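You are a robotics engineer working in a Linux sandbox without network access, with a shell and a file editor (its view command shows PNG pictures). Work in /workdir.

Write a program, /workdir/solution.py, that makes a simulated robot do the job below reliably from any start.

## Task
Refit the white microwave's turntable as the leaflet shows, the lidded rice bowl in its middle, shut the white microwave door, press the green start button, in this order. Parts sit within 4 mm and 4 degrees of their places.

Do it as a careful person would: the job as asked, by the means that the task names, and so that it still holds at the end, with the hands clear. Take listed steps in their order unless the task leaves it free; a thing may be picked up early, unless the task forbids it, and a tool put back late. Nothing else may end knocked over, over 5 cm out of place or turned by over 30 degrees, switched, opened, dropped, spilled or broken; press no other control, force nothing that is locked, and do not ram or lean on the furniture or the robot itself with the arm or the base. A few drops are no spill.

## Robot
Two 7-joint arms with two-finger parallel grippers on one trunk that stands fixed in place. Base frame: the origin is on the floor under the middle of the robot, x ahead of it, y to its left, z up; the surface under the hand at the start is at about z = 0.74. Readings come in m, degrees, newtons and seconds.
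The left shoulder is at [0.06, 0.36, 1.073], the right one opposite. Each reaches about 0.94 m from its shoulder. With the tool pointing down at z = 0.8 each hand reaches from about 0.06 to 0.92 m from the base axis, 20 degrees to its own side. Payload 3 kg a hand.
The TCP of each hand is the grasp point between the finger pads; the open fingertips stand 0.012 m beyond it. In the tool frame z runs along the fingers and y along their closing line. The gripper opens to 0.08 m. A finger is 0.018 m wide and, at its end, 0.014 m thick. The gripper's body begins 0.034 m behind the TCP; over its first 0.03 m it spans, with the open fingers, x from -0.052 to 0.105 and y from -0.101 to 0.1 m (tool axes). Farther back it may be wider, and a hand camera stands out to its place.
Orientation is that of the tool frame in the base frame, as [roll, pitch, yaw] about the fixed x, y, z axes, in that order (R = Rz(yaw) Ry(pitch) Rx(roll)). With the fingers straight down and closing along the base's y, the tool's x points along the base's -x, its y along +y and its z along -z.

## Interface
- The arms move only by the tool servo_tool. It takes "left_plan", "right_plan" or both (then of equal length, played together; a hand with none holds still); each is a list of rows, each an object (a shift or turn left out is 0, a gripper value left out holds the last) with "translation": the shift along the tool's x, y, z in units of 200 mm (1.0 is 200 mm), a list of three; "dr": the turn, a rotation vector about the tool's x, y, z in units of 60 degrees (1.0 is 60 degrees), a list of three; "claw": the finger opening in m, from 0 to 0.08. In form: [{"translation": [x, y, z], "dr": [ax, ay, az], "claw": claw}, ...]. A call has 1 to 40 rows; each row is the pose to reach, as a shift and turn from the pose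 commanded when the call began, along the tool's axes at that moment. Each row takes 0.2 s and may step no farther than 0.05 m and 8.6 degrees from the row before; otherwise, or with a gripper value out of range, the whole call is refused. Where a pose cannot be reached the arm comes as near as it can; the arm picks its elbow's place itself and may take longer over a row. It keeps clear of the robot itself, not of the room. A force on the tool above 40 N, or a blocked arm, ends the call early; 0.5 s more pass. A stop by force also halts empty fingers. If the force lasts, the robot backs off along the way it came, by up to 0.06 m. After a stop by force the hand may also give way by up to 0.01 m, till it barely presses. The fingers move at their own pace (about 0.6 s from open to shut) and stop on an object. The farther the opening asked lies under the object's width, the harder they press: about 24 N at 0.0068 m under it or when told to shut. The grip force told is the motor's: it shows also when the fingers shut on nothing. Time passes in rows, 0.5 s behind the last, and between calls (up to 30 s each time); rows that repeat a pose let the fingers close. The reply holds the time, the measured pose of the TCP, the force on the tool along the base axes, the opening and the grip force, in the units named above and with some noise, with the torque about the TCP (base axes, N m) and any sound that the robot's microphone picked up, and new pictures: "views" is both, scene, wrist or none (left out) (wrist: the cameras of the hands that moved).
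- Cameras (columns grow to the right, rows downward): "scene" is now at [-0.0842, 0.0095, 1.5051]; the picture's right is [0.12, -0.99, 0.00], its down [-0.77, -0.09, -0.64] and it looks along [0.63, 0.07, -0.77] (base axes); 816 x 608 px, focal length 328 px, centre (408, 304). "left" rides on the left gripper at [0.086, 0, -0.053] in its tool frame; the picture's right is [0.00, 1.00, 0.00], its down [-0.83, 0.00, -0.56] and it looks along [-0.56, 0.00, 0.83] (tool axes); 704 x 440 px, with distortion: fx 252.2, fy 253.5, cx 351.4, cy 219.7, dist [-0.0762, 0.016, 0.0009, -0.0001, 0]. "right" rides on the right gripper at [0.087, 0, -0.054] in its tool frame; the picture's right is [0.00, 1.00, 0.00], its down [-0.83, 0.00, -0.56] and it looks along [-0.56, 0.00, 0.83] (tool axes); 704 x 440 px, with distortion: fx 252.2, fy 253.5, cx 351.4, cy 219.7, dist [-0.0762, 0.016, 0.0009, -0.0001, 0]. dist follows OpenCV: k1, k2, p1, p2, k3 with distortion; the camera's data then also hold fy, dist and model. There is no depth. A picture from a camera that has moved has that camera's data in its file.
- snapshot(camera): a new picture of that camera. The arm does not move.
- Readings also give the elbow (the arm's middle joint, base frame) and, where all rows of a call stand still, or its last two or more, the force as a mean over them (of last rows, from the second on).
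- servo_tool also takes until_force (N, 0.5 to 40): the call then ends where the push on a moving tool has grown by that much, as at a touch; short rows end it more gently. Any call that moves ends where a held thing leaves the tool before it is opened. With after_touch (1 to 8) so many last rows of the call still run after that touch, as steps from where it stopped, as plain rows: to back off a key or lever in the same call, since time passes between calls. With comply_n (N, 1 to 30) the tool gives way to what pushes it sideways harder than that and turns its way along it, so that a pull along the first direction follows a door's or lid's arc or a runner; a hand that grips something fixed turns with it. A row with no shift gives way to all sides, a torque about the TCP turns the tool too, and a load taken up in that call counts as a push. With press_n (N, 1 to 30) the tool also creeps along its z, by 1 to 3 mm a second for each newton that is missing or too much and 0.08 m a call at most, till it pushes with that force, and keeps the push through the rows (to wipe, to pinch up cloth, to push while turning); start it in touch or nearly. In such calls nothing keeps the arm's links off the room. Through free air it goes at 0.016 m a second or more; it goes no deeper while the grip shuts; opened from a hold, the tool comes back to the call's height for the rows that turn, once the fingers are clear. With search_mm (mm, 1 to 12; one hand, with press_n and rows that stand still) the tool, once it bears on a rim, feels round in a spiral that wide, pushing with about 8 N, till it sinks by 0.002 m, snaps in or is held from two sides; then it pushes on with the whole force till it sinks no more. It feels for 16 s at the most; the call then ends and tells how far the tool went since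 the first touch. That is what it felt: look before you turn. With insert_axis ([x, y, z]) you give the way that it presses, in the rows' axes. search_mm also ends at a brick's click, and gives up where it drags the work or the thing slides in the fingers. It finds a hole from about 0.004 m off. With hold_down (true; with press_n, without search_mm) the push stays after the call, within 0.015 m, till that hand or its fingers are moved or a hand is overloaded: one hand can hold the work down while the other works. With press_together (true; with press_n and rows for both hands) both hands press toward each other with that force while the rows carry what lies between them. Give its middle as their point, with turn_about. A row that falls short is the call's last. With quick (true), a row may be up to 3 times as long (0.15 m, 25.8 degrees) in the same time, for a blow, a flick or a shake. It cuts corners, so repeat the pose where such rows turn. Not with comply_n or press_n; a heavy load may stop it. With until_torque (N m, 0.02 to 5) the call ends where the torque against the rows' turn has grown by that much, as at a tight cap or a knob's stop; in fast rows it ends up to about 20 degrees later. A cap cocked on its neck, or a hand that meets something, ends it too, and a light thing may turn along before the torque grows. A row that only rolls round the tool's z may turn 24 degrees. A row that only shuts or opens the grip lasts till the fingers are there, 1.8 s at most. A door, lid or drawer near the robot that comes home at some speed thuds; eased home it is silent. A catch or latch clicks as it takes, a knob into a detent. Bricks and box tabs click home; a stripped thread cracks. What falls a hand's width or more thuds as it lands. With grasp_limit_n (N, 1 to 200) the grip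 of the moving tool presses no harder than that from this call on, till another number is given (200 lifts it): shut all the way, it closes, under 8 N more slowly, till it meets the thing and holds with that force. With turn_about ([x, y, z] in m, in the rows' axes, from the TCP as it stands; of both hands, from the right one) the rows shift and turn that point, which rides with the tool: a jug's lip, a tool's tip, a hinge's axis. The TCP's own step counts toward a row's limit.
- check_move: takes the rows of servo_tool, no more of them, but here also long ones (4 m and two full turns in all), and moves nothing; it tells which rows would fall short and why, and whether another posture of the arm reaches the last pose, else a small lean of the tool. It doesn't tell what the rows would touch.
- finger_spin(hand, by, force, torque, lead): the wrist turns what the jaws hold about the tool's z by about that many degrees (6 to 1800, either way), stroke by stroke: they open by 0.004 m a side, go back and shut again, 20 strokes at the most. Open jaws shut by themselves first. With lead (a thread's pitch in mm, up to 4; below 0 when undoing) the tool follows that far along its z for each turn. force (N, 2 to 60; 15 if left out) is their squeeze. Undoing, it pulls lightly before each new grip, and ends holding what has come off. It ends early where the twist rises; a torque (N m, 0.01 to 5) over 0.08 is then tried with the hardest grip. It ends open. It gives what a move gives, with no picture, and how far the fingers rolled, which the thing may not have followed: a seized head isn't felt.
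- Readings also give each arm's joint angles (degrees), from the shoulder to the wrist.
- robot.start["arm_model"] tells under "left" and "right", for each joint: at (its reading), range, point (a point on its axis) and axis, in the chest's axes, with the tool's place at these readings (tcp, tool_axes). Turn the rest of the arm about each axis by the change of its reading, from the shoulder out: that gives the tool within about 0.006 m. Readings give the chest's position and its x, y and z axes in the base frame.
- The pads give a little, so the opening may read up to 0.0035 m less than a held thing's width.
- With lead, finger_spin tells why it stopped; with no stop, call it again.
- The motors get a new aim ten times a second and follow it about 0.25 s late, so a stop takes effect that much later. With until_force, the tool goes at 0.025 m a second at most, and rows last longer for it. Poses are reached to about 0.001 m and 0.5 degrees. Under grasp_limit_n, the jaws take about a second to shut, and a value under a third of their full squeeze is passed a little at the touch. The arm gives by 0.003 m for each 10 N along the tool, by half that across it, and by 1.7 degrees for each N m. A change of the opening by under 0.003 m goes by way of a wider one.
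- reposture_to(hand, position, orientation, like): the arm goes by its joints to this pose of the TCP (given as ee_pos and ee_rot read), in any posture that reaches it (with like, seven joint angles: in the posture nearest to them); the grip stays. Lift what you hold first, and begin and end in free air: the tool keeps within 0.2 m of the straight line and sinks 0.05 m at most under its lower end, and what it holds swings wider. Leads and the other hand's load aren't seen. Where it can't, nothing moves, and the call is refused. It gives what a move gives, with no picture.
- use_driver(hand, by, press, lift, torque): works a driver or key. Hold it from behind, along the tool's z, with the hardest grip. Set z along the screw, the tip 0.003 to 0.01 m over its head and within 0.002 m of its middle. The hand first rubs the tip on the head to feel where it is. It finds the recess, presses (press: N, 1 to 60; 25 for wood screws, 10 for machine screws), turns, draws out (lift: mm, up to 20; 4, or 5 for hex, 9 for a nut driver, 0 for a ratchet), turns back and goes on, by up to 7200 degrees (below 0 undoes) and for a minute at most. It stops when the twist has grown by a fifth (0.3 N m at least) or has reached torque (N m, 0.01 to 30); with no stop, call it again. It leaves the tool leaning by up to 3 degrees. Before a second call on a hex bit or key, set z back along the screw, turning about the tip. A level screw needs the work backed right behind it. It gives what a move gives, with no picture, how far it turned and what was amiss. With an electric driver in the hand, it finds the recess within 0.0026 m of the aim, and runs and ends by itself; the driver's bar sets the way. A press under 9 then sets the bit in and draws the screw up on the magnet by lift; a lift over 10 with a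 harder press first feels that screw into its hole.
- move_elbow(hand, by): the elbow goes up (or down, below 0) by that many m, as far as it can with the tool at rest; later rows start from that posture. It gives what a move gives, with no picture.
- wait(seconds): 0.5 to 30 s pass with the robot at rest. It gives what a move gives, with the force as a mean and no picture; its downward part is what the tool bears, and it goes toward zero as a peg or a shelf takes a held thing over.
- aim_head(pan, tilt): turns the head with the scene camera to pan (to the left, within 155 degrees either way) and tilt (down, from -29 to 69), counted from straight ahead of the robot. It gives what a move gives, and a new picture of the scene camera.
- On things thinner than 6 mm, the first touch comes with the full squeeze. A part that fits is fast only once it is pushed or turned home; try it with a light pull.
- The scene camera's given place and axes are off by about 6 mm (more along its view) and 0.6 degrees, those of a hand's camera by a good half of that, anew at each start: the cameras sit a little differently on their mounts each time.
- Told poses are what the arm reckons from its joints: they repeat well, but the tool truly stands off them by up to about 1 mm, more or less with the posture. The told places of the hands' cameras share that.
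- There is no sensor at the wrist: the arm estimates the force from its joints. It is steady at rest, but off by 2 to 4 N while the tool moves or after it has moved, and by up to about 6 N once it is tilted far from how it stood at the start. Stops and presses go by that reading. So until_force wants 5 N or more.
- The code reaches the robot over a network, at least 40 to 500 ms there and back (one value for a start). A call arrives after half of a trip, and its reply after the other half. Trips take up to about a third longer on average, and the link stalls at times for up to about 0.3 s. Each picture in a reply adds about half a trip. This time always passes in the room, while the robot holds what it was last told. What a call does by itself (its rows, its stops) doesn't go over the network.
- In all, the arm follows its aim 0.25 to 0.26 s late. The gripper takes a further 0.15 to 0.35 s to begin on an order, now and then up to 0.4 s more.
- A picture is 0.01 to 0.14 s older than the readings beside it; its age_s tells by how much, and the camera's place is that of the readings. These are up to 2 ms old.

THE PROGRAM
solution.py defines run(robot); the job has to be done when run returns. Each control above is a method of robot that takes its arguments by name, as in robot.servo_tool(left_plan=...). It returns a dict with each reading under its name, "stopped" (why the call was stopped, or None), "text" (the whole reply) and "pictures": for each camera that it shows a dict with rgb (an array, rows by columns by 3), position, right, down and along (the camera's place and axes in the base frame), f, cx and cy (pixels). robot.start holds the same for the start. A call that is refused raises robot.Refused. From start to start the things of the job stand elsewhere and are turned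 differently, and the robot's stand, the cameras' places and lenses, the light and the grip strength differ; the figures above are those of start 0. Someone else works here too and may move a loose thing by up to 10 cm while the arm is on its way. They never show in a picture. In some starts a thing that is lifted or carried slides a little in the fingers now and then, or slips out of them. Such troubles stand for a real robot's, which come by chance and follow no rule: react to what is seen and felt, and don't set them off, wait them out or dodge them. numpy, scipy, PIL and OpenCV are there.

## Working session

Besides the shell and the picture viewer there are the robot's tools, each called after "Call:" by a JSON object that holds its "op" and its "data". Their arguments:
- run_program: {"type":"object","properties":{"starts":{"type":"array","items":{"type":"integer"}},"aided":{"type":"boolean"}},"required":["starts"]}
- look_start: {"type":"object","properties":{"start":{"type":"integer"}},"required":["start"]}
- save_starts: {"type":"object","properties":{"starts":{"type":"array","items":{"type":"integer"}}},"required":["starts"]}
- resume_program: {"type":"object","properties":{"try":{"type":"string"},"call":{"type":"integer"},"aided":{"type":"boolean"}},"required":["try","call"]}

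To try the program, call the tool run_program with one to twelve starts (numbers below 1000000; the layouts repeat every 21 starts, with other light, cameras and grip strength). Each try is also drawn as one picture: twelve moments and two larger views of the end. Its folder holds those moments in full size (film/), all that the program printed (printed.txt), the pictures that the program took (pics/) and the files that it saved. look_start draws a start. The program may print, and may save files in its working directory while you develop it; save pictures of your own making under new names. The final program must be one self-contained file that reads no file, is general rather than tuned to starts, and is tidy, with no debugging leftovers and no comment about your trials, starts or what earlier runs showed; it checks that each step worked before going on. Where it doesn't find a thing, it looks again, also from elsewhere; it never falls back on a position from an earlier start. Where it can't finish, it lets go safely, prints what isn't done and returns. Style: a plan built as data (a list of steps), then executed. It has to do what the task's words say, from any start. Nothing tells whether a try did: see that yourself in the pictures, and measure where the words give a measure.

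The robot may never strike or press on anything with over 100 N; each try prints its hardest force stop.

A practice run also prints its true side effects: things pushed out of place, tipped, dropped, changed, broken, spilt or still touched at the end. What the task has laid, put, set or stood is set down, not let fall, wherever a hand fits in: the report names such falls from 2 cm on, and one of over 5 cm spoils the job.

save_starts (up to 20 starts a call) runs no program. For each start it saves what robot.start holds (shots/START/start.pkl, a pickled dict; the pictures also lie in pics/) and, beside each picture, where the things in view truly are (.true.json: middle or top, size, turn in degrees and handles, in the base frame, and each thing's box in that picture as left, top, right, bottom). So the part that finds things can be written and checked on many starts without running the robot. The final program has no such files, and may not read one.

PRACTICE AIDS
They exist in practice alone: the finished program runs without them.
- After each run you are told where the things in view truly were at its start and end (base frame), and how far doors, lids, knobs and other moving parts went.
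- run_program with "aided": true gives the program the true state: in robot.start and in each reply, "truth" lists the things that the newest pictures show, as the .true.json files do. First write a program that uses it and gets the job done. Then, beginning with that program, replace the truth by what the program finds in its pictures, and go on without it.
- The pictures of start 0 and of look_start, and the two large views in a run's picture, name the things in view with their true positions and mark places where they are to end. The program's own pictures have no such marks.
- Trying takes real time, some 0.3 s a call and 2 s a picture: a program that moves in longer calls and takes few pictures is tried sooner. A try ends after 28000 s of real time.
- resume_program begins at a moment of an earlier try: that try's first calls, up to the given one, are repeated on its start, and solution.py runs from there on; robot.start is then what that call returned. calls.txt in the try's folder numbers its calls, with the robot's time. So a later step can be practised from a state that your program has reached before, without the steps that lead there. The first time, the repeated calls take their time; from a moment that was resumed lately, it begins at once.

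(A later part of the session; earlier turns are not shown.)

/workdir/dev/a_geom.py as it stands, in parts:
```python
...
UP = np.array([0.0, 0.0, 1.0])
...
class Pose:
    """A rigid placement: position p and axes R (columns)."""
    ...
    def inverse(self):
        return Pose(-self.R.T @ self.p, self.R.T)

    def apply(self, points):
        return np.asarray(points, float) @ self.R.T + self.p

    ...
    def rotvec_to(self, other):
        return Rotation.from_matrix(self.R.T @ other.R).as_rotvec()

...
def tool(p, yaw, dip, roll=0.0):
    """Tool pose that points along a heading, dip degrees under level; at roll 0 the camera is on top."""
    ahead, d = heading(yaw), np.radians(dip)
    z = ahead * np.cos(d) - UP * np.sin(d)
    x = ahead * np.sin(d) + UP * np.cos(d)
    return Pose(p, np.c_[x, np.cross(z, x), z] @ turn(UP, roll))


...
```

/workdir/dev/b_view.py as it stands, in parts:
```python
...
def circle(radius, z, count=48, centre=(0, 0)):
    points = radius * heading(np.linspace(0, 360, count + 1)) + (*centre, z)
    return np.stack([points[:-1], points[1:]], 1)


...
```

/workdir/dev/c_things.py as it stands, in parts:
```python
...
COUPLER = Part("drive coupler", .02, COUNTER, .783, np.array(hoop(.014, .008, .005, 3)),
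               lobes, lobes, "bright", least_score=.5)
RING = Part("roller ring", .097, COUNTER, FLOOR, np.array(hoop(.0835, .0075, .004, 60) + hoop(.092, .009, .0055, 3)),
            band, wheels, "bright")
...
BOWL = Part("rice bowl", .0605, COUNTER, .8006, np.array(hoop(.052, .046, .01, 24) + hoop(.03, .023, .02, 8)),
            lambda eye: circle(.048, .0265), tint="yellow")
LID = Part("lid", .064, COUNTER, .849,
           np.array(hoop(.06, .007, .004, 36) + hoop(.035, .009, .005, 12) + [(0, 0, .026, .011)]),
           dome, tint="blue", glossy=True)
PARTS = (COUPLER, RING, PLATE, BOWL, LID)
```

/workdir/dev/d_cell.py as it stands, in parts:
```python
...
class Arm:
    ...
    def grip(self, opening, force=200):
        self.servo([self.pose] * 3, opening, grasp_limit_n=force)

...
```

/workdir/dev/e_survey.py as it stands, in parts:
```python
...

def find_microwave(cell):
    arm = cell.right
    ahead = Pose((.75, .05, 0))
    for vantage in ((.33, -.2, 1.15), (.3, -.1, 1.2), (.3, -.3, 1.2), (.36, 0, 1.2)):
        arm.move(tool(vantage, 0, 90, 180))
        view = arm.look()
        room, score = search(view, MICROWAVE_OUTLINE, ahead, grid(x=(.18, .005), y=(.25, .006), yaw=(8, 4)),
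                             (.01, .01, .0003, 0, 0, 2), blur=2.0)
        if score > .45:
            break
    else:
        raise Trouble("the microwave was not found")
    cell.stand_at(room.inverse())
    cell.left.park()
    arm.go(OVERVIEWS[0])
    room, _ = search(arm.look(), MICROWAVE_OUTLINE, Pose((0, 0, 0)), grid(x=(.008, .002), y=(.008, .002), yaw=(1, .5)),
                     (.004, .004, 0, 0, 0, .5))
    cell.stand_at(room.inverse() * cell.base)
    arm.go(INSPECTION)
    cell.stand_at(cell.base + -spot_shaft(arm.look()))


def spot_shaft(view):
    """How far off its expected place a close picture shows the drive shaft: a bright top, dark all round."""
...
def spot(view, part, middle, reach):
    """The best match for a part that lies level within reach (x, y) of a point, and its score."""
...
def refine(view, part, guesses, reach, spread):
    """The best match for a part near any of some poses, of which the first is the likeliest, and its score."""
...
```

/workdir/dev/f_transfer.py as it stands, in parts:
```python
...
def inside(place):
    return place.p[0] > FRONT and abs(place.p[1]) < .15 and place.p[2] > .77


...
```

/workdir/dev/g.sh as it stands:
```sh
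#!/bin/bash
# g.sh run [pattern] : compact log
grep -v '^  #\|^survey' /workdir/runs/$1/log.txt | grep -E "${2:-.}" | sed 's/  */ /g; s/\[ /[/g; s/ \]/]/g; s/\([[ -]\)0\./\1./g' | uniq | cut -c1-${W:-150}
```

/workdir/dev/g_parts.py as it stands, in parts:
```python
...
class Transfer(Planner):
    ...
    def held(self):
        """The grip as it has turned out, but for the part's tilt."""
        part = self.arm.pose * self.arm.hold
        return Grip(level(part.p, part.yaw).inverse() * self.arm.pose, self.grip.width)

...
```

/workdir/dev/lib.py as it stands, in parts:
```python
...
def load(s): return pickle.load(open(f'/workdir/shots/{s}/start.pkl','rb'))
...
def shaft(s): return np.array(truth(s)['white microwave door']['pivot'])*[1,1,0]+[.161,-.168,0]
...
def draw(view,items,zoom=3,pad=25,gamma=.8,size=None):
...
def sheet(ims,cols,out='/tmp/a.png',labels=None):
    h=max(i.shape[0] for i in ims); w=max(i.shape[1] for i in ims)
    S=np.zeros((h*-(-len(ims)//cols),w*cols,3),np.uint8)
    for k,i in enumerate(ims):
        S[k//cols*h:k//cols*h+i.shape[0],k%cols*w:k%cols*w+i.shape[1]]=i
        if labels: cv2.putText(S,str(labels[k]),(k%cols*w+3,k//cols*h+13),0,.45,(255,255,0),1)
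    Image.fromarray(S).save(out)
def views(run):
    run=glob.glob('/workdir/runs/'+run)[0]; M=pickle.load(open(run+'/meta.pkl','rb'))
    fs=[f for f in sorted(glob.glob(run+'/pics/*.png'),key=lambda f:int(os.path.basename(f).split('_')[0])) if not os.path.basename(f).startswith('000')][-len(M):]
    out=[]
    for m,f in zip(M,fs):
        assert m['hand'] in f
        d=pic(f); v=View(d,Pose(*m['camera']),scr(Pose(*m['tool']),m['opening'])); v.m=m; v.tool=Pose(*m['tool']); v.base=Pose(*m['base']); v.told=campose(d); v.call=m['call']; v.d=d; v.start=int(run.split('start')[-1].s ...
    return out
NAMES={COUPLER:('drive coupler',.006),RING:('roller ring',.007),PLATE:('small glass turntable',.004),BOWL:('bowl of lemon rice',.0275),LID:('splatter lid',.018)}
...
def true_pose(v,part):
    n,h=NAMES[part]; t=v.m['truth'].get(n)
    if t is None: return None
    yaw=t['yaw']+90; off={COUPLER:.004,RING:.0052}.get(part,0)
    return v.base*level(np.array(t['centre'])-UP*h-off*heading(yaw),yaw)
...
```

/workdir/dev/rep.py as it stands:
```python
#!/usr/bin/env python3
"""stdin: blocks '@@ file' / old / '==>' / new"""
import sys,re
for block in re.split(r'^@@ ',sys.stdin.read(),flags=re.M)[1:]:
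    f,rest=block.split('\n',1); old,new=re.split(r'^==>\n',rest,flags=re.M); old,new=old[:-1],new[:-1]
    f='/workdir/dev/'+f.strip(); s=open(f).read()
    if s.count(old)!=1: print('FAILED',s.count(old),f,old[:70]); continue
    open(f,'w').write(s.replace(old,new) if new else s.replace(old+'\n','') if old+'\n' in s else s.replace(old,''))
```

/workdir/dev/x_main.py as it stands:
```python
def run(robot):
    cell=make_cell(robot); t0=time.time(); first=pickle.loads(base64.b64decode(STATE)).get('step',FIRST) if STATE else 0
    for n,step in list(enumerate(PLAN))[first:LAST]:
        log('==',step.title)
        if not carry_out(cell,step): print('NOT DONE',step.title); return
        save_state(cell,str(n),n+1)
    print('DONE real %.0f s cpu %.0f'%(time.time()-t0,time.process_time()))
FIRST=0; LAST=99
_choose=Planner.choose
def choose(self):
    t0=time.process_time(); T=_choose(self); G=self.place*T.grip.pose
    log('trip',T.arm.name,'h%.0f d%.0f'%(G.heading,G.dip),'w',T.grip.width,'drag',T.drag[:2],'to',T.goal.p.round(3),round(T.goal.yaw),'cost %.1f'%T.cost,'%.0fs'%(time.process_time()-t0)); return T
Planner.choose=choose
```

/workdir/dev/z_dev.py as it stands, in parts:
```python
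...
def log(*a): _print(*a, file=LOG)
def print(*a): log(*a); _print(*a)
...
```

```bash
cd /workdir/dev; head -30 /tmp/top.txt | cut -c1-100 | paste - - - ; python3 rep.py <<'E'
@@ x_main.py
T=_choose(self); G=self.place*T.grip.pose
==>
T=_choose(self)
    if T.arm is None: log('trip NONE',self.place.p.round(3),round(self.place.yaw),'tilt %.0f'%self.place.tilt); return T
    G=self.place*T.grip.pose
E
for s in 17 7; do echo "#### $s"; W=135 ./g.sh 039_start$s; done
```

```text
		
		
		
		
		
		
		
#### 17
== find the microwave
STATE 0 call 15 t 24.8 (array([-2. , 1.6, .]), np.float64(0.26))
== put the drive coupler on the shaft
trip right h61 d58 w .0337 drag [. .] to [-.34 -.28 .74] 0 cost 4.7 11s
confirm [.0003 -.0012 .] .85 ERR [1.8 -1.5 -.] -1 true [-.295 .035 .74] yaw 1 tilt 0
confirm [-.0001 .0001 .] .88 ERR [1.8 -1.3 -.] -0 true [-.295 .035 .74] yaw 1 tilt 0
load [.0007 .0006 .0016] tilt .5 .51 ERR [1.8 -.2 1.4] 0 true [-.295 .034 .804] yaw 0 tilt 1
trip left h-0 d40 w .0337 drag [. .] to [. . .783] 20 cost 3.5 1s
confirm [-.005 -.0026 .] .12 ERR [-57. -61.7 -.] -1 true [-.288 -.223 .74] yaw 1 tilt 0
put the drive coupler on the shaft: servo_tool was refused: .0801 is not a number from 0 to .08
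trip right h60 d44 w .0337 drag [-.02 .] to [-.34 -.28 .74] -20 cost 5.8 8s
confirm [-. .0007 .] .52 ERR [1.6 -.6 -.] -0 true [-.288 -.223 .74] yaw 1 tilt 0
confirm [-.0001 -.0001 .] .82 ERR [1.5 -.8 -.] 0 true [-.288 -.223 .74] yaw 1 tilt 0
load [.0004 .0003 .0016] tilt 1.9 .6 ERR [.5 -.1 1.5] -1 true [-.307 -.223 .803] yaw 0 tilt 1
trip right h101 d40 w .0337 drag [. .] to [. . .783] -110 cost 4.6 1s
confirm [-.0008 .0013 .] .84 ERR [.2 -. -.] 1 true [-.34 -.28 .74] yaw -20 tilt 0
confirm [.0003 -.0002 .] .7 ERR [.5 -.3 -.] 0 true [-.34 -.28 .74] yaw -20 tilt 0
load [.0008 -.0003 .0011] tilt 1.7 .59 ERR [.5 -.4 .3] -0 true [-.34 -.28 .804] yaw -19 tilt 1
load [-.0051 -.0009 -.0031] tilt 6.5 .5 ERR [.6 -1.5 -.5] 1 true [-.043 .002 .798] yaw -111 tilt 6
goal [-.0008 .0004 .783]
height .005140593631758672 False
inspect drive coupler [-.1179 -.0978 .783] 0 .31 ERR [-116.3 -99.1 -.] -11 true [-.002 .001 .783] yaw -110 tilt 0
 free [-.1189 -.0958 .7855] tilt 1.4 .28 ERR [-117.2 -97. 2.5] -8 true [-.002 .001 .783] yaw -110 tilt 0
inspect drive coupler [-.1184 -.0982 .783] 6 .42 ERR [-116.8 -99.6 -.] -4 true [-.002 .001 .783] yaw -110 tilt 0
 free [-.1188 -.0991 .783] tilt .8 .43 ERR [-117.2 -100.5 .] -6 true [-.002 .001 .783] yaw -110 tilt 0
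trip right h-54 d40 w .0337 drag [. .] to [. . .783] 50 cost 11.9 7s
trip right h-54 d58 w .0086 drag [. .] to [-.34 -.2 .74] 20 cost 7.8 9s
confirm [.0002 -.0001 .] .75 ERR [1.1 -1.2 .5] -0 true [-.29 -.134 .74] yaw 0 tilt 0
confirm [-. -.0001 .] .78 ERR [1.1 -1.3 .5] -0 true [-.29 -.134 .74] yaw 0 tilt 0
load [.0061 -.0014 .0047] tilt 5.9 .72 ERR [.8 -1. -.3] 2 true [-.286 -.137 .825] yaw -4 tilt 5
inspect drive coupler [-.1186 -.0973 .783] 3 .36 ERR [-117. -98.6 -.] -7 true [-.002 .001 .783] yaw -110 tilt 0
 free [-.1207 -.0958 .7845] tilt 1.3 .41 ERR [-118.9 -97.1 1.5] -5 true [-.002 .001 .783] yaw -110 tilt 0
inspect drive coupler [.0001 -.0005 .783] 9 .5 ERR [1.8 -1.8 -.] -1 true [-.002 .001 .783] yaw -110 tilt 0
 free [.0006 -.0007 .7828] tilt 1.8 .50 ERR [2.1 -1.9 -.2] -2 true [-.002 .001 .783] yaw -110 tilt 0
STATE 1 call 172 t 376.9 
== lay the roller ring in its track
trip right h60 d42 w .006 drag [. -.02] to [. . .782] -10 cost 6.4 2s
confirm [.0001 .0004 .] .65 ERR [1.4 .8 -.] -0 true [-.26 .053 .74] yaw 9 tilt 0
confirm [.0014 .0002 .] .56 ERR [2.9 1.1 -.] 1 true [-.26 .053 .74] yaw 9 tilt 0
load [-.0021 -.0018 .0015] tilt .3 .56 ERR [1.7 -.1 1.9] 0 true [-.261 .032 .802] yaw 8 tilt 0
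lay the roller ring in its track: the right arm did not get through: stopped in row 13 (right hand): the held thing left the tool; the 
inspect roller ring [-.0169 -.0157 .782] -7 .16 ERR [85.8 -2.9 1.] 17 true [-.103 -.013 .781] yaw -24 tilt 4
 free [-.0195 -.0118 .7894] tilt 3.3 .22 ERR [82.9 1.2 8.4] 15 true [-.103 -.013 .781] yaw -24 tilt 4
#### 7
== find the microwave
STATE 0 call 15 t 25.0 (array([-1.2, -.3, -.]), np.float64(0.11))
== put the drive coupler on the shaft
trip right h-10 d70 w .03 drag [-.02 -.02] to [-.34 -.04 .74] 0 cost 12.9 5s
trip right h-10 d58 w .03 drag [-.02 -.02] to [-.34 -.24 .74] 0 cost 12.0 6s
confirm [-.0001 -.0013 .] .81 ERR [1.1 .7 .] 1 true [-.146 -.041 .74] yaw 8 tilt 0
confirm [-.0006 -.0006 .] .71 ERR [.4 .2 .] -0 true [-.146 -.041 .74] yaw 8 tilt 0
load [-.0016 .0026 .0012] tilt 4.9 .49 ERR [1.1 -.3 1.1] 0 true [-.169 -.059 .8] yaw 17 tilt 2
trip left h0 d40 w .0337 drag [. .] to [. . .783] 20 cost 4.3 1s
confirm [-.0023 -.001 .] .85 ERR [-2.1 1. .] 0 true [-.34 -.041 .74] yaw 0 tilt 0
confirm [-.0001 -.0002 .] .82 ERR [-2.2 .8 .] 0 true [-.34 -.041 .74] yaw 0 tilt 0
load [-.0001 -.0001 .0006] tilt .4 .53 ERR [-1.6 -.2 .3] 0 true [-.341 -.04 .803] yaw 0 tilt 1
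load [-.0007 . -.0034] tilt .2 .46 ERR [-2.5 .1 -3.5] -0 true [-.036 . .801] yaw 19 tilt 1
goal [-.0044 . .783]
height -.0019167498069269095 False
inspect drive coupler [-.0001 -.0005 .783] 20 .5 ERR [1.9 .2 .] 0 true [-.002 -.001 .783] yaw 20 tilt 0
 free [.0001 -.0006 .7831] tilt 1.0 .50 ERR [1.9 .1 .2] 0 true [-.002 -.001 .783] yaw 20 tilt 0
STATE 1 call 79 t 157.5 
== lay the roller ring in its track
trip left h56 d42 w .006 drag [. -.02] to [. . .782] -10 cost 8.3 2s
confirm [-.0044 -.0028 .] .81 ERR [-3.1 -.5 .] 0 true [-.24 .043 .74] yaw -4 tilt 0
confirm [.0005 -.0001 .] .72 ERR [-2.5 -.6 .] 0 true [-.24 .043 .74] yaw -4 tilt 0
load [-.0054 -.0006 -.0003] tilt 6.3 .17 ERR [3.8 -4.5 62.9] 9 true [-.252 .026 .74] yaw -14 tilt 0
lay the roller ring in its track: the roller ring has slipped
trip left h56 d42 w .006 drag [. .] to [. . .782] -20 cost 10.9 2s
trip right h46 d42 w .006 drag [. .] to [. . .782] -100 cost 9.2 2s
confirm [-.0037 -.0022 .] .8 ERR [-2. -1.3 .] 0 true [-.252 .026 .74] yaw -14 tilt 0
confirm [-.0002 -.0004 .] .71 ERR [-2.1 -1.7 .] 0 true [-.252 .026 .74] yaw -14 tilt 0
load [-.0021 .0006 .0001] tilt .7 .6 ERR [-3.1 -1.6 -.2] -0 true [-.253 .027 .803] yaw -14 tilt 0
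load [.0039 .0028 -.0032] tilt 6.9 .46 ERR [-1.8 -1.4 -2.] -1 true [.004 .002 .797] yaw -18 tilt 6
inspect roller ring [.0035 .0008 .782] -19 .5 ERR [1.5 -.6 .] 0 true [.002 .001 .782] yaw -19 tilt 0
 free [.0026 .0008 .7838] tilt .2 .52 ERR [.7 -.6 1.8] 0 true [.002 .001 .782] yaw -19 tilt 0
inspect roller ring [.0037 .0009 .782] -19 .52 ERR [1.8 -.4 .] 0 true [.002 .001 .782] yaw -19 tilt 0
 free [.0028 .0009 .7838] tilt .2 .54 ERR [.9 -.4 1.8] 0 true [.002 .001 .782] yaw -19 tilt 0
trip right h41 d42 w .006 drag [. .] to [. . .782] -10 cost 5.5 1s
confirm [.0006 -.0001 .] .49 ERR [2.3 -.5 .] -0 true [.002 .001 .782] yaw -19 tilt 0
confirm [.0006 .0003 .] .52 ERR [3. -.2 .] 1 true [.002 .001 .782] yaw -19 tilt 0
lay the roller ring in its track: the fingers met something on their way to the roller ring
inspect roller ring [.0037 .0011 .782] -19 .52 ERR [1.7 -.3 .] 0 true [.002 .001 .782] yaw -19 tilt 0
 free [.0028 .001 .7836] tilt .3 .53 ERR [.9 -.4 1.7] 0 true [.002 .001 .782] yaw -19 tilt 0
trip left h41 d42 w .006 drag [. .] to [. . .782] -10 cost 6.3 2s
confirm [-.0041 -.0003 .] .56 ERR [-2.4 -.6 .] 0 true [.002 .001 .782] yaw -19 tilt 0
confirm [.0002 -.0004 .] .61 ERR [-2.2 -1. .] 0 true [.002 .001 .782] yaw -19 tilt 0
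lay the roller ring in its track: the fingers met something on their way to the roller ring
inspect roller ring [.0036 .0008 .782] -19 .53 ERR [1.7 -.6 .] 0 true [.002 .001 .782] yaw -19 tilt 0
 free [.0029 .0008 .7835] tilt .2 .55 ERR [1. -.6 1.5] -0 true [.002 .001 .782] yaw -19 tilt 0
trip right h31 d42 w .006 drag [. .] to [. . .782] 0 cost 7.6 2s
confirm [.0014 .0005 .] .5 ERR [3.1 -.1 .] 0 true [.002 .001 .782] yaw -19 tilt 0
confirm [.0001 -.0001 .] .53 ERR [3.2 -.2 .] 1 true [.002 .001 .782] yaw -19 tilt 0
lay the roller ring in its track: the fingers met something on their way to the roller ring
inspect roller ring [.0035 .0009 .782] -19 .51 ERR [1.6 -.4 .] 0 true [.002 .001 .782] yaw -19 tilt 0
 free [.0027 .0008 .7835] tilt .3 .53 ERR [.8 -.6 1.6] 0 true [.002 .001 .782] yaw -19 tilt 0
trip left h31 d42 w .006 drag [. .] to [. . .782] 0 cost 8.3 2s
confirm [-.0036 .0002 .] .61 ERR [-2. -.2 .] 0 true [.002 .001 .782] yaw -19 tilt 0
confirm [.0002 -.0004 .] .66 ERR [-1.9 -.6 .] 0 true [.002 .001 .782] yaw -19 tilt 0
load [-.0018 -.0009 .0003] tilt .2 .64 ERR [-2. -1. .1] -0 true [-. .001 .784] yaw -20 tilt 0
load [-.0009 -.0001 .0011] tilt .6 .65 ERR [-1.9 -1.3 .1] -0 true [.002 .002 .786] yaw 0 tilt 0
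inspect roller ring [.0034 .0012 .782] 0 .58 ERR [1.8 .6 .] -0 true [.002 .001 .782] yaw 0 tilt 0
 free [.0026 .0013 .7834] tilt .2 .58 ERR [1. .6 1.4] -0 true [.002 .001 .782] yaw 0 tilt 0
inspect roller ring [.0034 .0016 .782] 0 .55 ERR [1.8 .9 .] -0 true [.002 .001 .782] yaw 0 tilt 0
 free [.0026 .0016 .7836] tilt .2 .56 ERR [1. .9 1.6] -0 true [.002 .001 .782] yaw 0 tilt 0
trip left h50 d42 w .006 drag [. .] to [. . .782] 0 cost 6.4 1s
confirm [-.0038 -.0008 .] .59 ERR [-2. .1 .] -0 true [.002 .001 .782] yaw 0 tilt 0
confirm [.0004 -.0007 .] .63 ERR [-1.7 -.5 .] -0 true [.002 .001 .782] yaw 0 tilt 0
lay the roller ring in its track: the fingers met something on their way to the roller ring
NOT DONE lay the roller ring in its track
```

```bash
cd /workdir/dev; W=135 ./g.sh 039_start15 | grep -v '^confirm\|^ free'; echo; grep -B7 -m1 'ring has slipped' ../runs/039_start7/log.txt | grep '^  #' | sed 's/q \[[^]]*\]//; s/  */ /g' | cut -c1-140; echo; grep -B4 -m1 'held thing left' ../runs/039_start17/log.txt | grep '^  #'| sed 's/q \[[^]]*\]//; s/  */ /g' | cut -c1-200; echo; grep 'stopped in' ../runs/039_start7/log.txt | sed 's/q \[[^]]*\]//; s/  */ /g' | cut -c1-190; grep 'survey rice' ../runs/039_start7/log.txt | cut -c1-60
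```

```text
== find the microwave
STATE 0 call 12 t 24.8 (array([-1.9, .3, .1]), np.float64(0.25))
== put the drive coupler on the shaft
trip right h27 d70 w .0086 drag [. .] to [-.34 -.28 .74] 20 cost 7.4 10s
load [.0007 .0003 .0016] tilt 2.0 .26 ERR [1.7 .4 1.5] -0 true [-.231 -.003 .802] yaw 25 tilt 1
put the drive coupler on the shaft: the drive coupler has slipped
trip right h-35 d70 w .0086 drag [. .] to [-.34 -.2 .74] 80 cost 9.5 10s
load [.0029 -.0027 .0019] tilt 1.4 .38 ERR [1.8 -.1 .8] -1 true [-.229 -.005 .804] yaw 23 tilt 3
trip right h20 d40 w .0337 drag [. .] to [. . .783] -70 cost 6.5 0s
load [.0006 .0002 -.0012] tilt 1.3 .41 ERR [.7 1.1 -1.5] 1 true [-.34 -.2 .803] yaw 81 tilt 0
load [-.0012 .0002 .0019] tilt 2.9 .58 ERR [.6 .5 1.5] 1 true [-.04 . .8] yaw 48 tilt 0
goal [-.0006 .0002 .783]
height .007010356561161002 False
inspect drive coupler [.0006 .0006 .783] 49 .54 ERR [3.1 .3 -.1] -0 true [-.003 . .783] yaw 49 tilt 0
STATE 1 call 74 t 158.0 
== lay the roller ring in its track
trip left h50 d42 w .006 drag [. .] to [. . .782] -10 cost 6.8 2s
load [.0002 -.0029 -.0005] tilt .2 .55 ERR [1.8 -1.9 -.2] 0 true [-.255 .021 .802] yaw -2 tilt 0
load [-.0011 -.0008 -.0003] tilt .4 .48 ERR [1. -2.5 -.7] 0 true [-.002 .002 .799] yaw -11 tilt 0
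inspect roller ring [.0016 .0025 .782] -10 .52 ERR [2.6 .4 -.1] -0 true [-.001 .002 .782] yaw -10 tilt 0
STATE 2 call 122 t 241.5 
== set the glass turntable on the coupler
trip right h-16 d-5 w .008 drag [. .] to [. . .796] 32 cost 5.5 0s
load [.0013 .001 .0093] tilt .3 .47 ERR [.8 .3 1.1] -2 true [-.017 -.448 .911] yaw 14 tilt 0
load [-.0018 .0007 -.001] tilt 8.1 .69 ERR [1.2 -.3 .2] -1 true [-.017 .002 .808] yaw 32 tilt 8
 ring [1. 2.2] coupler 49 F [-4. -2.7 -3.4]
load [.0006 .0007 .0033] tilt 7.3 .68 ERR [1.1 -.7 .3] 1 true [. . .808] yaw 32 tilt 7
 ring [1. 2.2] coupler 49 F [-1.5 -1.2 -5.7]
load [-.0003 .0016 -.0023] tilt 2.3 .69 ERR [.7 -.6 .6] 4 true [.001 . .799] yaw 32 tilt 2
 ring [-. 2.2] coupler 49 F [.2 -4.2 4.1]
load [-. -.0001 -.] tilt 2.3 .7 ERR [.7 -.6 .6] 2 true [.001 . .799] yaw 32 tilt 2
 ring [-1. 2.2] coupler 49 F [2.3 -3.2 3.7]
ringfit [.0034 .0019 .782] .3 ERR [4.5 -.3 -.1] -1 true [-.001 .002 .782] yaw -10 tilt 0
load [.0001 -.0002 -.0001] tilt 2.3 .71 ERR [.8 -.7 .5] 7 true [.001 . .799] yaw 32 tilt 2
 ring [-1. 2.2] coupler 49 F [1.7 -5.3 3.8]
load [-.0001 -. .0001] tilt 2.2 .68 ERR [.7 -.8 .6] 7 true [.001 . .799] yaw 32 tilt 2
 ring [-1. 2.2] coupler 49 F [3.5 -5.4 3.7]
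inspect glass turntable [.001 .0007 .796] 29 .43 ERR [1.9 .4 -.1] -3 true [-.001 . .796] yaw 32 tilt 0
 ring [.001 .0026 .782] .37 ERR [3. .4 -.1] 0 true [-.002 .002 .782] yaw -11 tilt 0
STATE 3 call 153 t 304.9 
== stand the rice bowl in its middle
trip right h-19 d30 w .005 drag [. .] to [.001 . .801] 0 cost 4.0 3s
load [.006 .0025 .0052] tilt 5.3 .76 ERR [1.2 1. .4] 7 true [-.27 -.14 .824] yaw -8 tilt 5
load [-.0003 -.0004 .0006] tilt .7 .75 ERR [1.2 .3 .6] 7 true [-.001 . .807] yaw -7 tilt 1
inspect rice bowl [.0016 -.0004 .8006] 0 .72 ERR [2.5 .3 .] 9 true [-.001 -.001 .801] yaw -9 tilt 0
STATE 4 call 180 t 350.8 
== put the lid on the bowl
trip right h45 d47 w .021 drag [-.04 -.02] to [.002 -. .849] -60 cost 9.6 6s
load [.0012 .0013 -.0009] tilt 1.0 .62 ERR [1.5 1.1 -.7] -16 true [-.271 -.299 .833] yaw 14 tilt 0
load [.0009 .0002 -.0002] tilt 1.2 .71 ERR [3.2 -.5 -.5] -16 true [-.177 .011 .977] yaw -44 tilt 1
load [-.0024 .0003 -.0003] tilt .9 .61 ERR [.6 .2 -.] -18 true [-.179 .011 .957] yaw -41 tilt 0
load [-.0002 .0001 -.0001] tilt .8 .63 ERR [.9 -.3 .1] -16 true [. . .86] yaw -42 tilt 0
inspect lid [.0018 -.0002 .849] 0 .75 ERR [.7 -.5 -.1] 44 true [.001 . .849] yaw -44 tilt 0
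STATE 5 call 224 t 432.5 
== shut the door
STATE 6 call 239 t 467.1 
== press the green start button
button [. -.0005 .0032] .6075157163043817
STATE 7 call 254 t 492.2 
DONE real 917 s cpu 90

 #92 l serv t187 [-0.3193 0.0801 0.7704] h56 d42 F [1.5 0.2 0.5] o0.0197 g0 
 #94 l serv t190 [-0.3135 0.0855 0.7563] h56 d42 F [ 1.2 0.4 -1. ] o0.0197 g0 
 #95 l serv t191 [-0.3134 0.0856 0.7562] h56 d42 F [ 1.4 0.1 -0.6] o0.0059 g26 
 #96 l serv t194 [-0.314 0.0656 0.8193] h56 d42 F [ 0.2 -0.8 -0.3] o0.0000 g21 
 #98 l serv t196 [-0.314 0.0655 0.8192] h56 d42 F [ 0. -0.7 -0.6] o0.0200 g0 

 #188 r serv t410 [-0.3325 0.0333 0.8201] h60 d42 F [-0.8 0.1 2.2] o0.0055 g21 
 #189 r repo t412 [-0.3308 0.0218 0.8386] h42 d42 F [-0.7 -2. 1.4] o0.0055 g21 off 3 
 #190 r serv t413 [-0.3311 0.0613 0.8185] h42 d42 F [-2. -3.3 1.2] o0.0055 g21 
 #191 r serv t414 [-0.3306 0.0621 0.8183] h42 d42 F [-2.4 -3.3 1.1] o0.0055 g21 
 #192 r serv t417 [-0.117 0.0599 0.8153] h42 d42 F [-1.8 -0.3 1.2] o0.0000 g15 {'stopped': 'stopped in row 13 (right hand): the held thing left the tool; the commanded pose is now the measured one'}

 #30 r serv t67 [-0.3406 -0.0451 0.7625] h-27 d70 F [0.8 0.4 0.4] o0.0266 g26 {'stopped': "stopped in row 13 (right hand): the force on the tool changed by as much as was asked; the commande
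 #162 r serv t311 [-0.0529 0.0622 0.8006] h41 d42 F [ 1.2 -1.8 1.5] o0.0195 g0 {'stopped': "stopped in row 4 (right hand): the force on the tool changed by as much as was asked; the commande
 #188 l serv t364 [-0.0581 0.0601 0.8 ] h42 d42 F [-0.3 0.7 -0.3] o0.0203 g0 {'stopped': "stopped in row 4 (left hand): the force on the tool changed by as much as was asked; the commanded p
 #213 r serv t417 [-0.043 0.0704 0.8009] h31 d42 F [ 3.2 -2.2 -2.9] o0.0198 g0 {'stopped': "stopped in row 4 (right hand): the force on the tool changed by as much as was asked; the commande
 #278 l serv t540 [-0.0667 0.051 0.8002] h50 d42 F [0.1 0. 1.7] o0.0202 g0 {'stopped': "stopped in row 4 (left hand): the force on the tool changed by as much as was asked; the commanded pos
survey rice bowl [-0.2896 -0.1335  0.74  ] 0 0.77 ERR [0.3 1
survey rice bowl [-0.2895 -0.1337  0.74  ] 0 0.77 ERR [0.4 1
survey rice bowl [-0.2893 -0.1336  0.74  ] 0 0.77 ERR [0.6 1
survey rice bowl [-0.2895 -0.1338  0.74  ] 0 0.77 ERR [0.4 1
```

```bash
cd /workdir/dev; cat > moves.py <<'E'
# moves.py RUN... : true moves of parts that were not in the hand
from lib import *
for run in sys.argv[1:]:
  for d in sorted(glob.glob('/workdir/runs/'+run)):
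    M=pickle.load(open(d+'/meta.pkl','rb')); last={}; held={}
    for m in M:
        if m['load']: held[m['load']]=m['call']
        for p in PARTS:
            t=m['truth'].get(NAMES[p][0])
            if not t: continue
            c=Pose(*M[-1]['base']).apply(t['centre'])
            if p in last and np.linalg.norm(c-last[p][0])>.004 and held.get(p.name,-1)<last[p][1]: print(d.split('/')[-1],p.name,'calls',last[p][1],m['call'],m['by'],last[p][0].round(3),'->',c.round(3),'tilt',t['tilt'])
            last[p]=(c,m['call'])
E
python3 moves.py '039*' '038*' '037*'
```

```text
039_start11 drive coupler calls 23 29 ['confirm', 'fetch'] [-0.184 -0.085  0.746] -> [-0.197 -0.136  0.746] tilt 0
039_start11 drive coupler calls 29 36 ['look_from', '<genexpr>'] [-0.197 -0.136  0.746] -> [-0.203 -0.162  0.746] tilt 0
039_start17 drive coupler calls 55 64 ['confirm', 'fetch'] [-0.338 -0.28   0.746] -> [-0.284 -0.223  0.746] tilt 0
039_start7 roller ring calls 22 26 ['fetch', 'run'] [-0.199  0.054  0.747] -> [-0.235  0.042  0.747] tilt 0
039_start7 rice bowl calls 150 158 ['confirm', 'fetch'] [-0.29  -0.135  0.767] -> [-0.315 -0.094  0.767] tilt 0
038_start1 roller ring calls 116 121 ['pivot', 'seat'] [ 0.004 -0.002  0.789] -> [ 0.009 -0.004  0.792] tilt 4
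038_start1 roller ring calls 123 125 ['shift', 'seat'] [ 0.008 -0.004  0.789] -> [ 0.004 -0.006  0.789] tilt 0
038_start12 roller ring calls 47 58 ['look_from', 'inspect'] [-0.227  0.067  0.747] -> [-0.28   0.038  0.747] tilt 0
038_start12 rice bowl calls 47 58 ['look_from', 'inspect'] [-0.279 -0.138  0.767] -> [-0.281 -0.142  0.767] tilt 0
038_start12 roller ring calls 118 120 ['shift', 'seat'] [ 0.008 -0.003  0.789] -> [ 0.003 -0.002  0.789] tilt 0
038_start2 rice bowl calls 29 40 ['look_from', '<genexpr>'] [-0.287 -0.135  0.767] -> [-0.204 -0.088  0.767] tilt 0
038_start2 roller ring calls 187 192 ['pivot', 'seat'] [ 0.003 -0.002  0.789] -> [ 0.008 -0.004  0.791] tilt 3
038_start2 roller ring calls 194 196 ['shift', 'seat'] [ 0.008 -0.004  0.789] -> [ 0.002 -0.003  0.789] tilt 0
038_start5 rice bowl calls 136 143 ['look_from', '<genexpr>'] [-0.255 -0.119  0.767] -> [-0.249 -0.127  0.767] tilt 0
037_start0 roller ring calls 121 123 ['seat', 'run'] [ 0.003 -0.     0.789] -> [0.008 0.    0.789] tilt 0
037_start0 rice bowl calls 173 175 ['seat', 'run'] [0.    0.001 0.828] -> [0.008 0.    0.828] tilt 0
037_start1 rice bowl calls 14 16 ['confirm', 'fetch'] [-0.286 -0.136  0.767] -> [-0.319 -0.187  0.767] tilt 0
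037_start1 roller ring calls 118 120 ['seat', 'run'] [ 0.004 -0.002  0.789] -> [ 0.01  -0.002  0.789] tilt 0
```

```bash
cd /workdir/dev; export OMP_NUM_THREADS=1 OPENBLAS_NUM_THREADS=1
cat > t9.py <<'E'
from lib import *
import time
for run in sys.argv[1:]:
    out=[]
    for v in views(run):
        if v.m['by'][0] not in ('confirm','fetch'): continue
        row=[]
        for p in (RING,BOWL,LID):
            T=true_pose(v,p)
            if T is not None and T.p[2]>.745: continue
            if T is None and p is not BOWL: continue
            mid=np.array([-.29,-.134,.74]) if T is None else T.p+(.05,-.04,0)
            P,s=spot(v,p,mid*(1,1,0)+UP*.74,(.11,.11))
            row.append('%s%s:%.2f'%(p.name[-3],'?' if T is None else round(1e3*np.linalg.norm((P.p-T.p)[:2])),s)+('' if T is None or p is not BOWL else '@%.0f'%(100*np.linalg.norm((T.p-v.tool.p)[:2]))))
        out.append('%d %s'%(v.call,' '.join(row)))
    print(run,' | '.join(out).replace('0.','.'))
E
(python3 t9.py 039_start7 039_start17 > /tmp/t2.txt &) ; python3 t9.py 039_start15 038_start2 038_start12; cat /tmp/t2.txt
```

```text
039_start15 16 i2:.56 o1:.56@15 l2:.40 | 19 i2:.47 o18:.05@15 l72:.00 | 23 i3:.47 o0:.68@16 l0:.60 | 31 i3:.63 o1:.73@16 l65:-.00 | 34 i3:.64 o1:.63@15 l160:.00 | 38 i3:.69 o1:.74@15 l57:-.00 | 49 i3:.54 o2:.78@11 l0:.76 | 52 i4:.69 o1:.77@9 l0:.74 | 56 i3:.54 o1:.79@9 l0:.78 | 91 i2:.73 o107:.05@21 l162:.00 | 94 i2:.70 o92:.02@21 l160:.00 | 98 o87:.03@22 l161:.00 | 126 o185:.16@29 l2:.38 | 133 o211:.02@32 l184:.23 | 157 o2:.73@7 l0:.76 | 160 o2:.78@6 l1:.77 | 164 l1:.76 | 192 l2:.56 | 195 l3:.26 | 199 
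038_start2 22 i2:.58 o114:.05@19 l161:.00 | 25 i3:.58 o141:.03@20 l160:.00 | 29 i2:.53 o111:.08@20 l162:.00 | 50 i2:.60 o2:.70@21 l2:.79 | 53 i3:.74 o2:.69@19 l1:.79 | 57 i2:.58 o2:.74@19 l1:.79 | 84 i2:.63 o2:.69@21 l2:.79 | 87 i2:.78 o2:.69@19 l2:.80 | 91 i2:.57 o2:.74@19 l1:.79 | 118 i2:.60 o1:.70@21 l1:.79 | 121 i2:.75 o2:.69@19 l1:.80 | 125 i2:.58 o2:.74@18 l1:.79 | 151 i1:.62 o73:.05@20 l161:.00 | 154 i3:.48 o70:.01@21 l161:.00 | 158 o1:.06@23 l161:.00 | 180 o155:.15@32 l1:.53 | 187 o178:.03@33 l177:.23 | 213 o2:.71@8 l3:.75 | 216 o2:.76@6 l2:.75 | 220 l2:.78 | 246 l2:.61 | 249 l4:.29 | 253  | 283 l2:.62 | 286 l4:.34 | 290  | 323 l2:.62 | 326 l4:.27 | 330 
038_start12 16 i1:.56 o2:.50@14 l1:.67 | 19 i1:.45 o1:.24@15 l5:.05 | 23 i2:.41 o2:.55@15 l1:.72 | 37 i2:.69 o3:.75@15 l78:.00 | 40 i2:.72 o2:.71@15 l107:.00 | 44 i2:.74 o3:.77@15 l5:.62 | 71 i2:.68 o72:.03@22 l160:.00 | 74 i1:.68 o70:.01@23 l161:.00 | 78 o69:.05@24 l162:.00 | 104 o192:.09@29 l4:.58 | 111 o198:.08@31 l174:.20 | 137 o2:.74@8 l2:.81 | 140 o2:.73@6 l2:.81 | 144 l2:.81 | 165 o2:.74@7 l2:.78 | 168 o1:.74@6 l2:.81 | 172 l2:.81 | 203 l1:.68 | 206 l1:.62 | 210  | 245 l1:.68 | 248 l1:.60 | 252  | 291 l2:.68 | 294 l2:.62 | 298  | 332 l1:.69 | 335 l1:.59 | 339  | 372 l1:.68 | 375 l1:.63 | 379  | 413 l1:.69 | 416 l1:.62 | 420 
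039_start7 19 i1:.72 o4:.43@16 l3:.71 | 22 i2:.56 o175:.06@17 l4:.35 | 26 i1:.54 o1:.62@14 l3:.73 | 44 i2:.65 o3:.72@13 l3:.50 | 47 i2:.63 o3:.63@12 l4:.39 | 51 i2:.71 o3:.74@11 l9:.39 | 90 i3:.81 o69:.05@20 l161:.00 | 93 i3:.72 o94:.01@22 l161:.00 | 97 i2:.76 o118:.05@20 l161:.00 | 118 i2:.79 o72:.02@19 l161:.00 | 121 i3:.70 o82:.01@20 l161:.00 | 125 o74:.02@21 l163:.00 | 158 o174:.01@28 l163:.00 | 161 o163:.00@30 l161:.00 | 184 o173:.01@28 l162:.00 | 187 o162:.00@29 l160:.00 | 209 o161:.00@29 l162:.00 | 212 o161:.00@31 l160:.00 | 234 o163:.00@29 l162:.00 | 237 o161:.00@31 l163:.00 | 241 o163:.00@32 l160:.00 | 274 o153:.01@27 l162:.00 | 277 o161:.00@28 l160:.00
039_start17 22 i3:.69 o123:.04@16 l162:.00 | 25 i3:.55 o74:.01@17 l160:.00 | 29 i3:.59 o127:.04@17 l162:.00 | 64 i120:.25 o3:.64@17 l3:.76 | 79 i151:.30 o1:.80@11 l1:.76 | 82 i156:.16 o0:.79@9 l1:.71 | 86 i1:.80 o0:.80@9 l1:.80 | 107 i112:.34 o1:.73@19 l1:.65 | 110 i102:.19 o1:.71@17 l1:.72 | 114 i4:.73 o1:.77@16 l1:.66 | 154 i144:.18 o2:.75@7 l1:.76 | 157 i145:.31 o2:.77@6 l1:.80 | 161 i155:.21 l1:.78 | 180 i2:.66 o160:.00@27 l161:.00 | 183 i3:.56 o161:.00@28 l161:.00 | 187 o157:.00@27 l162:.00
```

```bash
cd /workdir/dev; export OMP_NUM_THREADS=1 OPENBLAS_NUM_THREADS=1; cat > t10.py <<'E'
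from lib import *
ims=[]
for run in ['039_start15','039_start7','038_start1','038_start2','038_start5','038_start12','037_start0']:
    V=views(run); seen={}
    for v in V:
        if v.m['by'][0]!='seat' or v.m['load'] not in ('roller ring','rice bowl','lid'): continue
        part=[p for p in PARTS if p.name==v.m['load']][0]
        T=true_pose(v,part); H,s=refine(v,part,[v.tool*Pose(*v.m['hold'])],.01,(.002,.002,.002,2,2,3)); h=UP*NAMES[part][1]
        row='%s %s %s held %s'%(run[-9:],v.m['hand'][0],part.name[-4:],((H.apply(h)-T.apply(h))[:2]*1e3).round(1))
        for sup in PARTS[:PARTS.index(part)]:
            S=true_pose(v,sup) or next((true_pose(w,sup) for w in V[::-1] if w.call<v.call and true_pose(w,sup)),None)
            P,s=refine(v,sup,[S+(.002,-.001,0)],.005,(.003,.003,0,0,0,2))
            row+=' | %s %s %.2f'%(sup.name[-4:],((P.p-S.p)[:2]*1e3).round(1),s)
        print(row.replace('  ',' '))
        if run=='038_start5': ims.append(draw(v,[(circle(.001,0),Pose([0,0,0]))],zoom=.9,pad=5000))
sheet(ims[-2:],2)
E
python3 t10.py
```

```text
9_start15 l ring held [ 1. -2.5] | pler [ 0.6 -1.7] 0.42
9_start15 r bowl held [1.2 0.3] | pler [ 0. -1.4] 0.18 | ring [ 4.1 -0.5] 0.34 | able [ 2.1 -0.1] 0.33
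9_start15 r lid held [ 0.9 -0.3] | pler [-3.1 -4. ] 0.15 | ring [ 1.8 -2.7] 0.13 | able [ 2. -1.] 0.00 | bowl [ 1.7 -0.3] 0.05
39_start7 l ring held [-2. -1.8] | pler [-2.8 -0.2] 0.58
39_start7 l ring held [-1.9 -1.3] | pler [-2.6 -0.3] 0.60
38_start1 r ring held [1.8 0.3] | pler [ 0.2 -0.2] 0.51
38_start1 r bowl held [0.6 0.8] | pler [ 6.6 -1.2] 0.18 | ring [ 1.4 -0.6] 0.20 | able [-0.8 1.2] 0.34
38_start1 r lid held [0.3 0.5] | pler [-2.5 2. ] 0.10 | ring [ 5.7 -2.9] 0.07 | able [ 2. -1.] 0.00 | bowl [ 3.6 -1.6] 0.07
38_start2 r ring held [2. 0.7] | pler [ 1.2 -0.5] 0.54
38_start2 r bowl held [-0.4 0.7] | pler [ 4.4 -1. ] 0.21 | ring [1.3 0. ] 0.28 | able [-1.7 2.1] 0.40
38_start2 l lid held [-0.4 0.4] | pler [ 1.9 -1.7] 0.09 | ring [ 2.3 -2.3] 0.14 | able [ 2. -1.] 0.00 | bowl [0.3 0.6] 0.05
38_start5 r ring held [-0.6 2.1] | pler [0.5 0.4] 0.60
38_start5 r bowl held [0.8 1.3] | pler [0.1 1.7] 0.31 | ring [-0.2 0.9] 0.41 | able [0. 1.] 0.44
38_start5 l lid held [-2.1 0.7] | pler [-1.  1.5] 0.08 | ring [-4.4 0.7] 0.17 | able [ 2. -1.] 0.00 | bowl [-1.  0.4] 0.10
8_start12 l ring held [-0.2 1. ] | pler [-1.7 0.4] 0.60
8_start12 r bowl held [ 0.1 -1.4] | pler [ 1.9 -1.2] 0.14 | ring [ 0.7 -2.6] 0.33 | able [-1.6 -0.4] 0.45
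37_start0 r ring held [ 1.4 -0.3] | pler [ 1.7 -0.9] 0.57
37_start0 r bowl held [-0.1 0.4] | pler [4.4 0.9] 0.20 | ring [ 2.1 -0.6] 0.30 | able [ 0.3 -1.3] 0.39
37_start0 r lid held [ 1.8 -0.6] | pler [ 2. -1.] 0.00 | ring [ 3.5 -5.4] 0.09 | able [ 2. -1.] 0.00 | bowl [ 2.5 -0.1] 0.07
```

View /tmp/a.png

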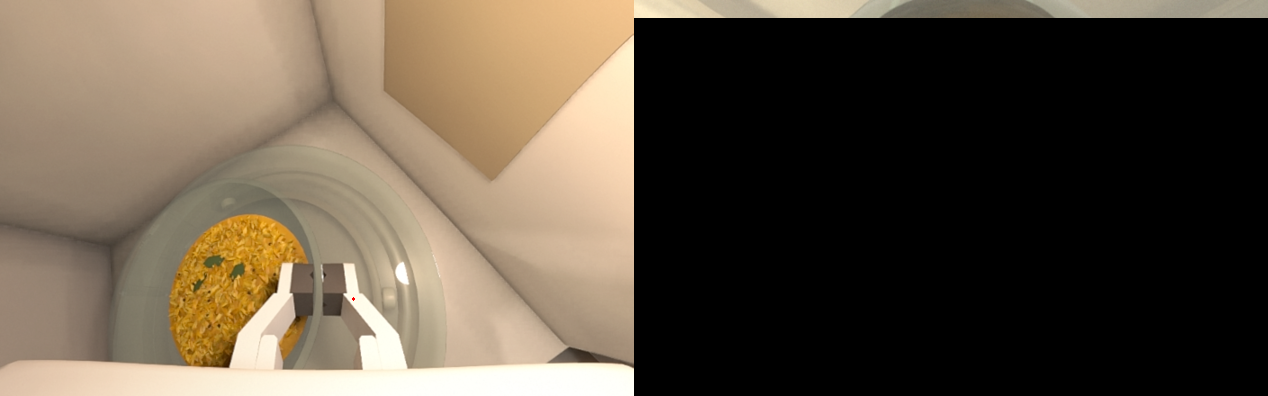

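```bash
cd /workdir/dev; export OMP_NUM_THREADS=1 OPENBLAS_NUM_THREADS=1; cat > t11.py <<'E'
from lib import *
for run in sorted(os.path.basename(d) for d in glob.glob('/workdir/runs/03[7-9]*')):
    V=views(run); row=run[2:]
    for v in V:
        S=v.base.apply(shaft(v.start))
        if v.m['by'][0]=='find_microwave' and abs(v.tool.p[2]-.862)<.01:
            row+=' shaft %s'%((spot_shaft(v)-S)[:2]*1e3).round(1); E=(v.tool.inverse()*v.camera)*((v.base.inverse()*v.tool).inverse()*v.told).inverse()
            row+=' mount %s %s'%((E.p*1e3).round(1),np.degrees(Pose((0,0,0)).rotvec_to(E)).round(2))
    done=set()
    for v in V:
        if v.m['by'][1]=='inspect':
            ps=[p for p in PARTS if true_pose(v,p) and inside(true_pose(v,p))]
            if not ps or ps[-1] in done: continue
            p=ps[-1]; T=true_pose(v,p)
            if abs(T.p[2]-p.seat)>.0012: continue
            done.add(p); P,s=spot(v,p,UP*p.seat,(.008,.008)); row+=' %s %s %.2f'%(p.name[-4:],((P.p-T.p)[:2]*1e3).round(1),s)
    print(re.sub(r'\b0\.','.',re.sub(' +',' ',row)).replace('[ ','['))
E
python3 t11.py
```

```text
7_start0 shaft [.7 -1. ] mount [-3.9 -3.1 3.1] [.15 .04 -.01] pler [1.3 -.9] .54 ring [1.4 -.8] .54 able [.3 -1.5] .48 bowl [.6 -.9] .73
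7_start1 shaft [-1.2 . ] mount [-1.3 -3.2 3. ] [-.1 -.07 .11] pler [-.7 -.2] .46 ring [.5 -.1] .49
8_start1 shaft [-.7 -.3] mount [-.7 -3.1 2.9] [-.06 -.06 .08] pler [-.2 -.2] .47 ring [.9 -.1] .48 able [-.1 .5] .46 bowl [.4 . ] .70 lid [.1 .2] .70
8_start12 shaft [-. -1.8] mount [1.9 -1.3 -2.5] [-.03 .02 .15] pler [.6 -2.5] .53 ring [.9 -1.8] .60 able [.3 -2. ] .55 bowl [1.3 -2.4] .73
8_start2 shaft [-.7 .1] mount [-.9 -1.3 6.9] [-.14 .04 .05] pler [.6 .3] .52 ring [.6 .6] .59 able [.1 -.1] .51 bowl [-1.5 .8] .71 lid [-.9 -.1] .58
8_start5 shaft [-. .3] mount [3.8 -.9 -4.8] [.17 .03 -.11] pler [1.2 .2] .52 ring [-1.1 1.4] .60 able [-. .5] .56 bowl [-.1 .4] .72 lid [-.9 . ] .67
9_start11 shaft [1. -.6] mount [.1 . -.7] [-.07 -.06 .01]
9_start15 shaft [1.9 -.3] mount [-1.1 -.9 3.6] [-.23 -.08 .08] pler [3.1 .3] .54 ring [2.6 .3] .52 able [1.9 .4] .43 bowl [2.5 .3] .72 lid [.7 -.5] .75
9_start17 shaft [2. -1.6] mount [-1.2 .6 -.9] [-.18 .05 .13] pler [1. -1.6] .48 ring [113.4 14.8] .12
9_start7 shaft [1.2 .3] mount [.1 .9 1.6] [-.04 -.04 .05] pler [1.9 .2] .50 ring [1.5 -.6] .50
9_start8 shaft [-.2 1.3] mount [-3.8 .7 -2. ] [-.06 -.03 -.05]
```

```bash
cd /workdir/dev; export OMP_NUM_THREADS=1 OPENBLAS_NUM_THREADS=1; cat > t12.py <<'E'
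from lib import *
ims=[]
for run in ['039_start15','039_start7','039_start17','038_start1','038_start12']:
    V=views(run); n=0
    for by in ('inspect','<genexpr>'):
      for v in V:
        T=true_pose(v,COUPLER)
        if v.m['by'][1]==by and T and inside(T):
            row=run+' '+by[:3]
            for tint in ('bright',None):
                COUPLER.tint=tint
                P,s=spot(v,COUPLER,UP*.783,(.008,.008)); Q,s2=spot(v,COUPLER,UP*.783,(.12,.12)); F=max((spot(v,COUPLER,np.array([x,y,.783]),(.045,.045)) for x,y in product((-.075,.075),(-.075,.075))),key=lambda f:f[1])
                row+=' %s near %.2f wide %s %.2f false %.2f|'%(tint,s,Q.p[:2].round(2),s2,F[1])
            print(row); ims.append(draw(v,[(circle(.04,0,4),T)],size=(250,250),pad=2)); break
sheet(ims,6)
E
python3 t12.py
```

```text
039_start15 ins bright near 0.54 wide [0. 0.] 0.54 false 0.43| None near 0.71 wide [0. 0.] 0.71 false 0.43|
039_start15 <ge bright near 0.40 wide [ 0. -0.] 0.40 false 0.28| None near 0.50 wide [ 0. -0.] 0.50 false 0.35|
039_start7 ins bright near 0.50 wide [-0. -0.] 0.50 false 0.40| None near 0.66 wide [ 0. -0.] 0.66 false 0.35|
039_start7 <ge bright near 0.29 wide [0. 0.] 0.29 false 0.25| None near 0.39 wide [-0.01  0.  ] 0.39 false 0.22|
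039_start17 ins bright near 0.48 wide [-0.12 -0.1 ] 0.31 false 0.35| None near 0.65 wide [-0.  0.] 0.65 false 0.44|
039_start17 <ge bright near 0.31 wide [-0.  0.] 0.32 false 0.34| None near 0.45 wide [-0.  0.] 0.45 false 0.44|
038_start1 ins bright near 0.47 wide [0. 0.] 0.47 false 0.33| None near 0.59 wide [0. 0.] 0.59 false 0.29|
038_start1 <ge bright near 0.24 wide [-0.12 -0.03] 0.19 false 0.20| None near 0.39 wide [-0.01 -0.  ] 0.38 false 0.27|
038_start12 ins bright near 0.53 wide [ 0. -0.] 0.53 false 0.39| None near 0.69 wide [ 0. -0.] 0.69 false 0.39|
038_start12 <ge bright near 0.32 wide [ 0. -0.] 0.32 false 0.28| None near 0.44 wide [ 0. -0.] 0.44 false 0.28|
```

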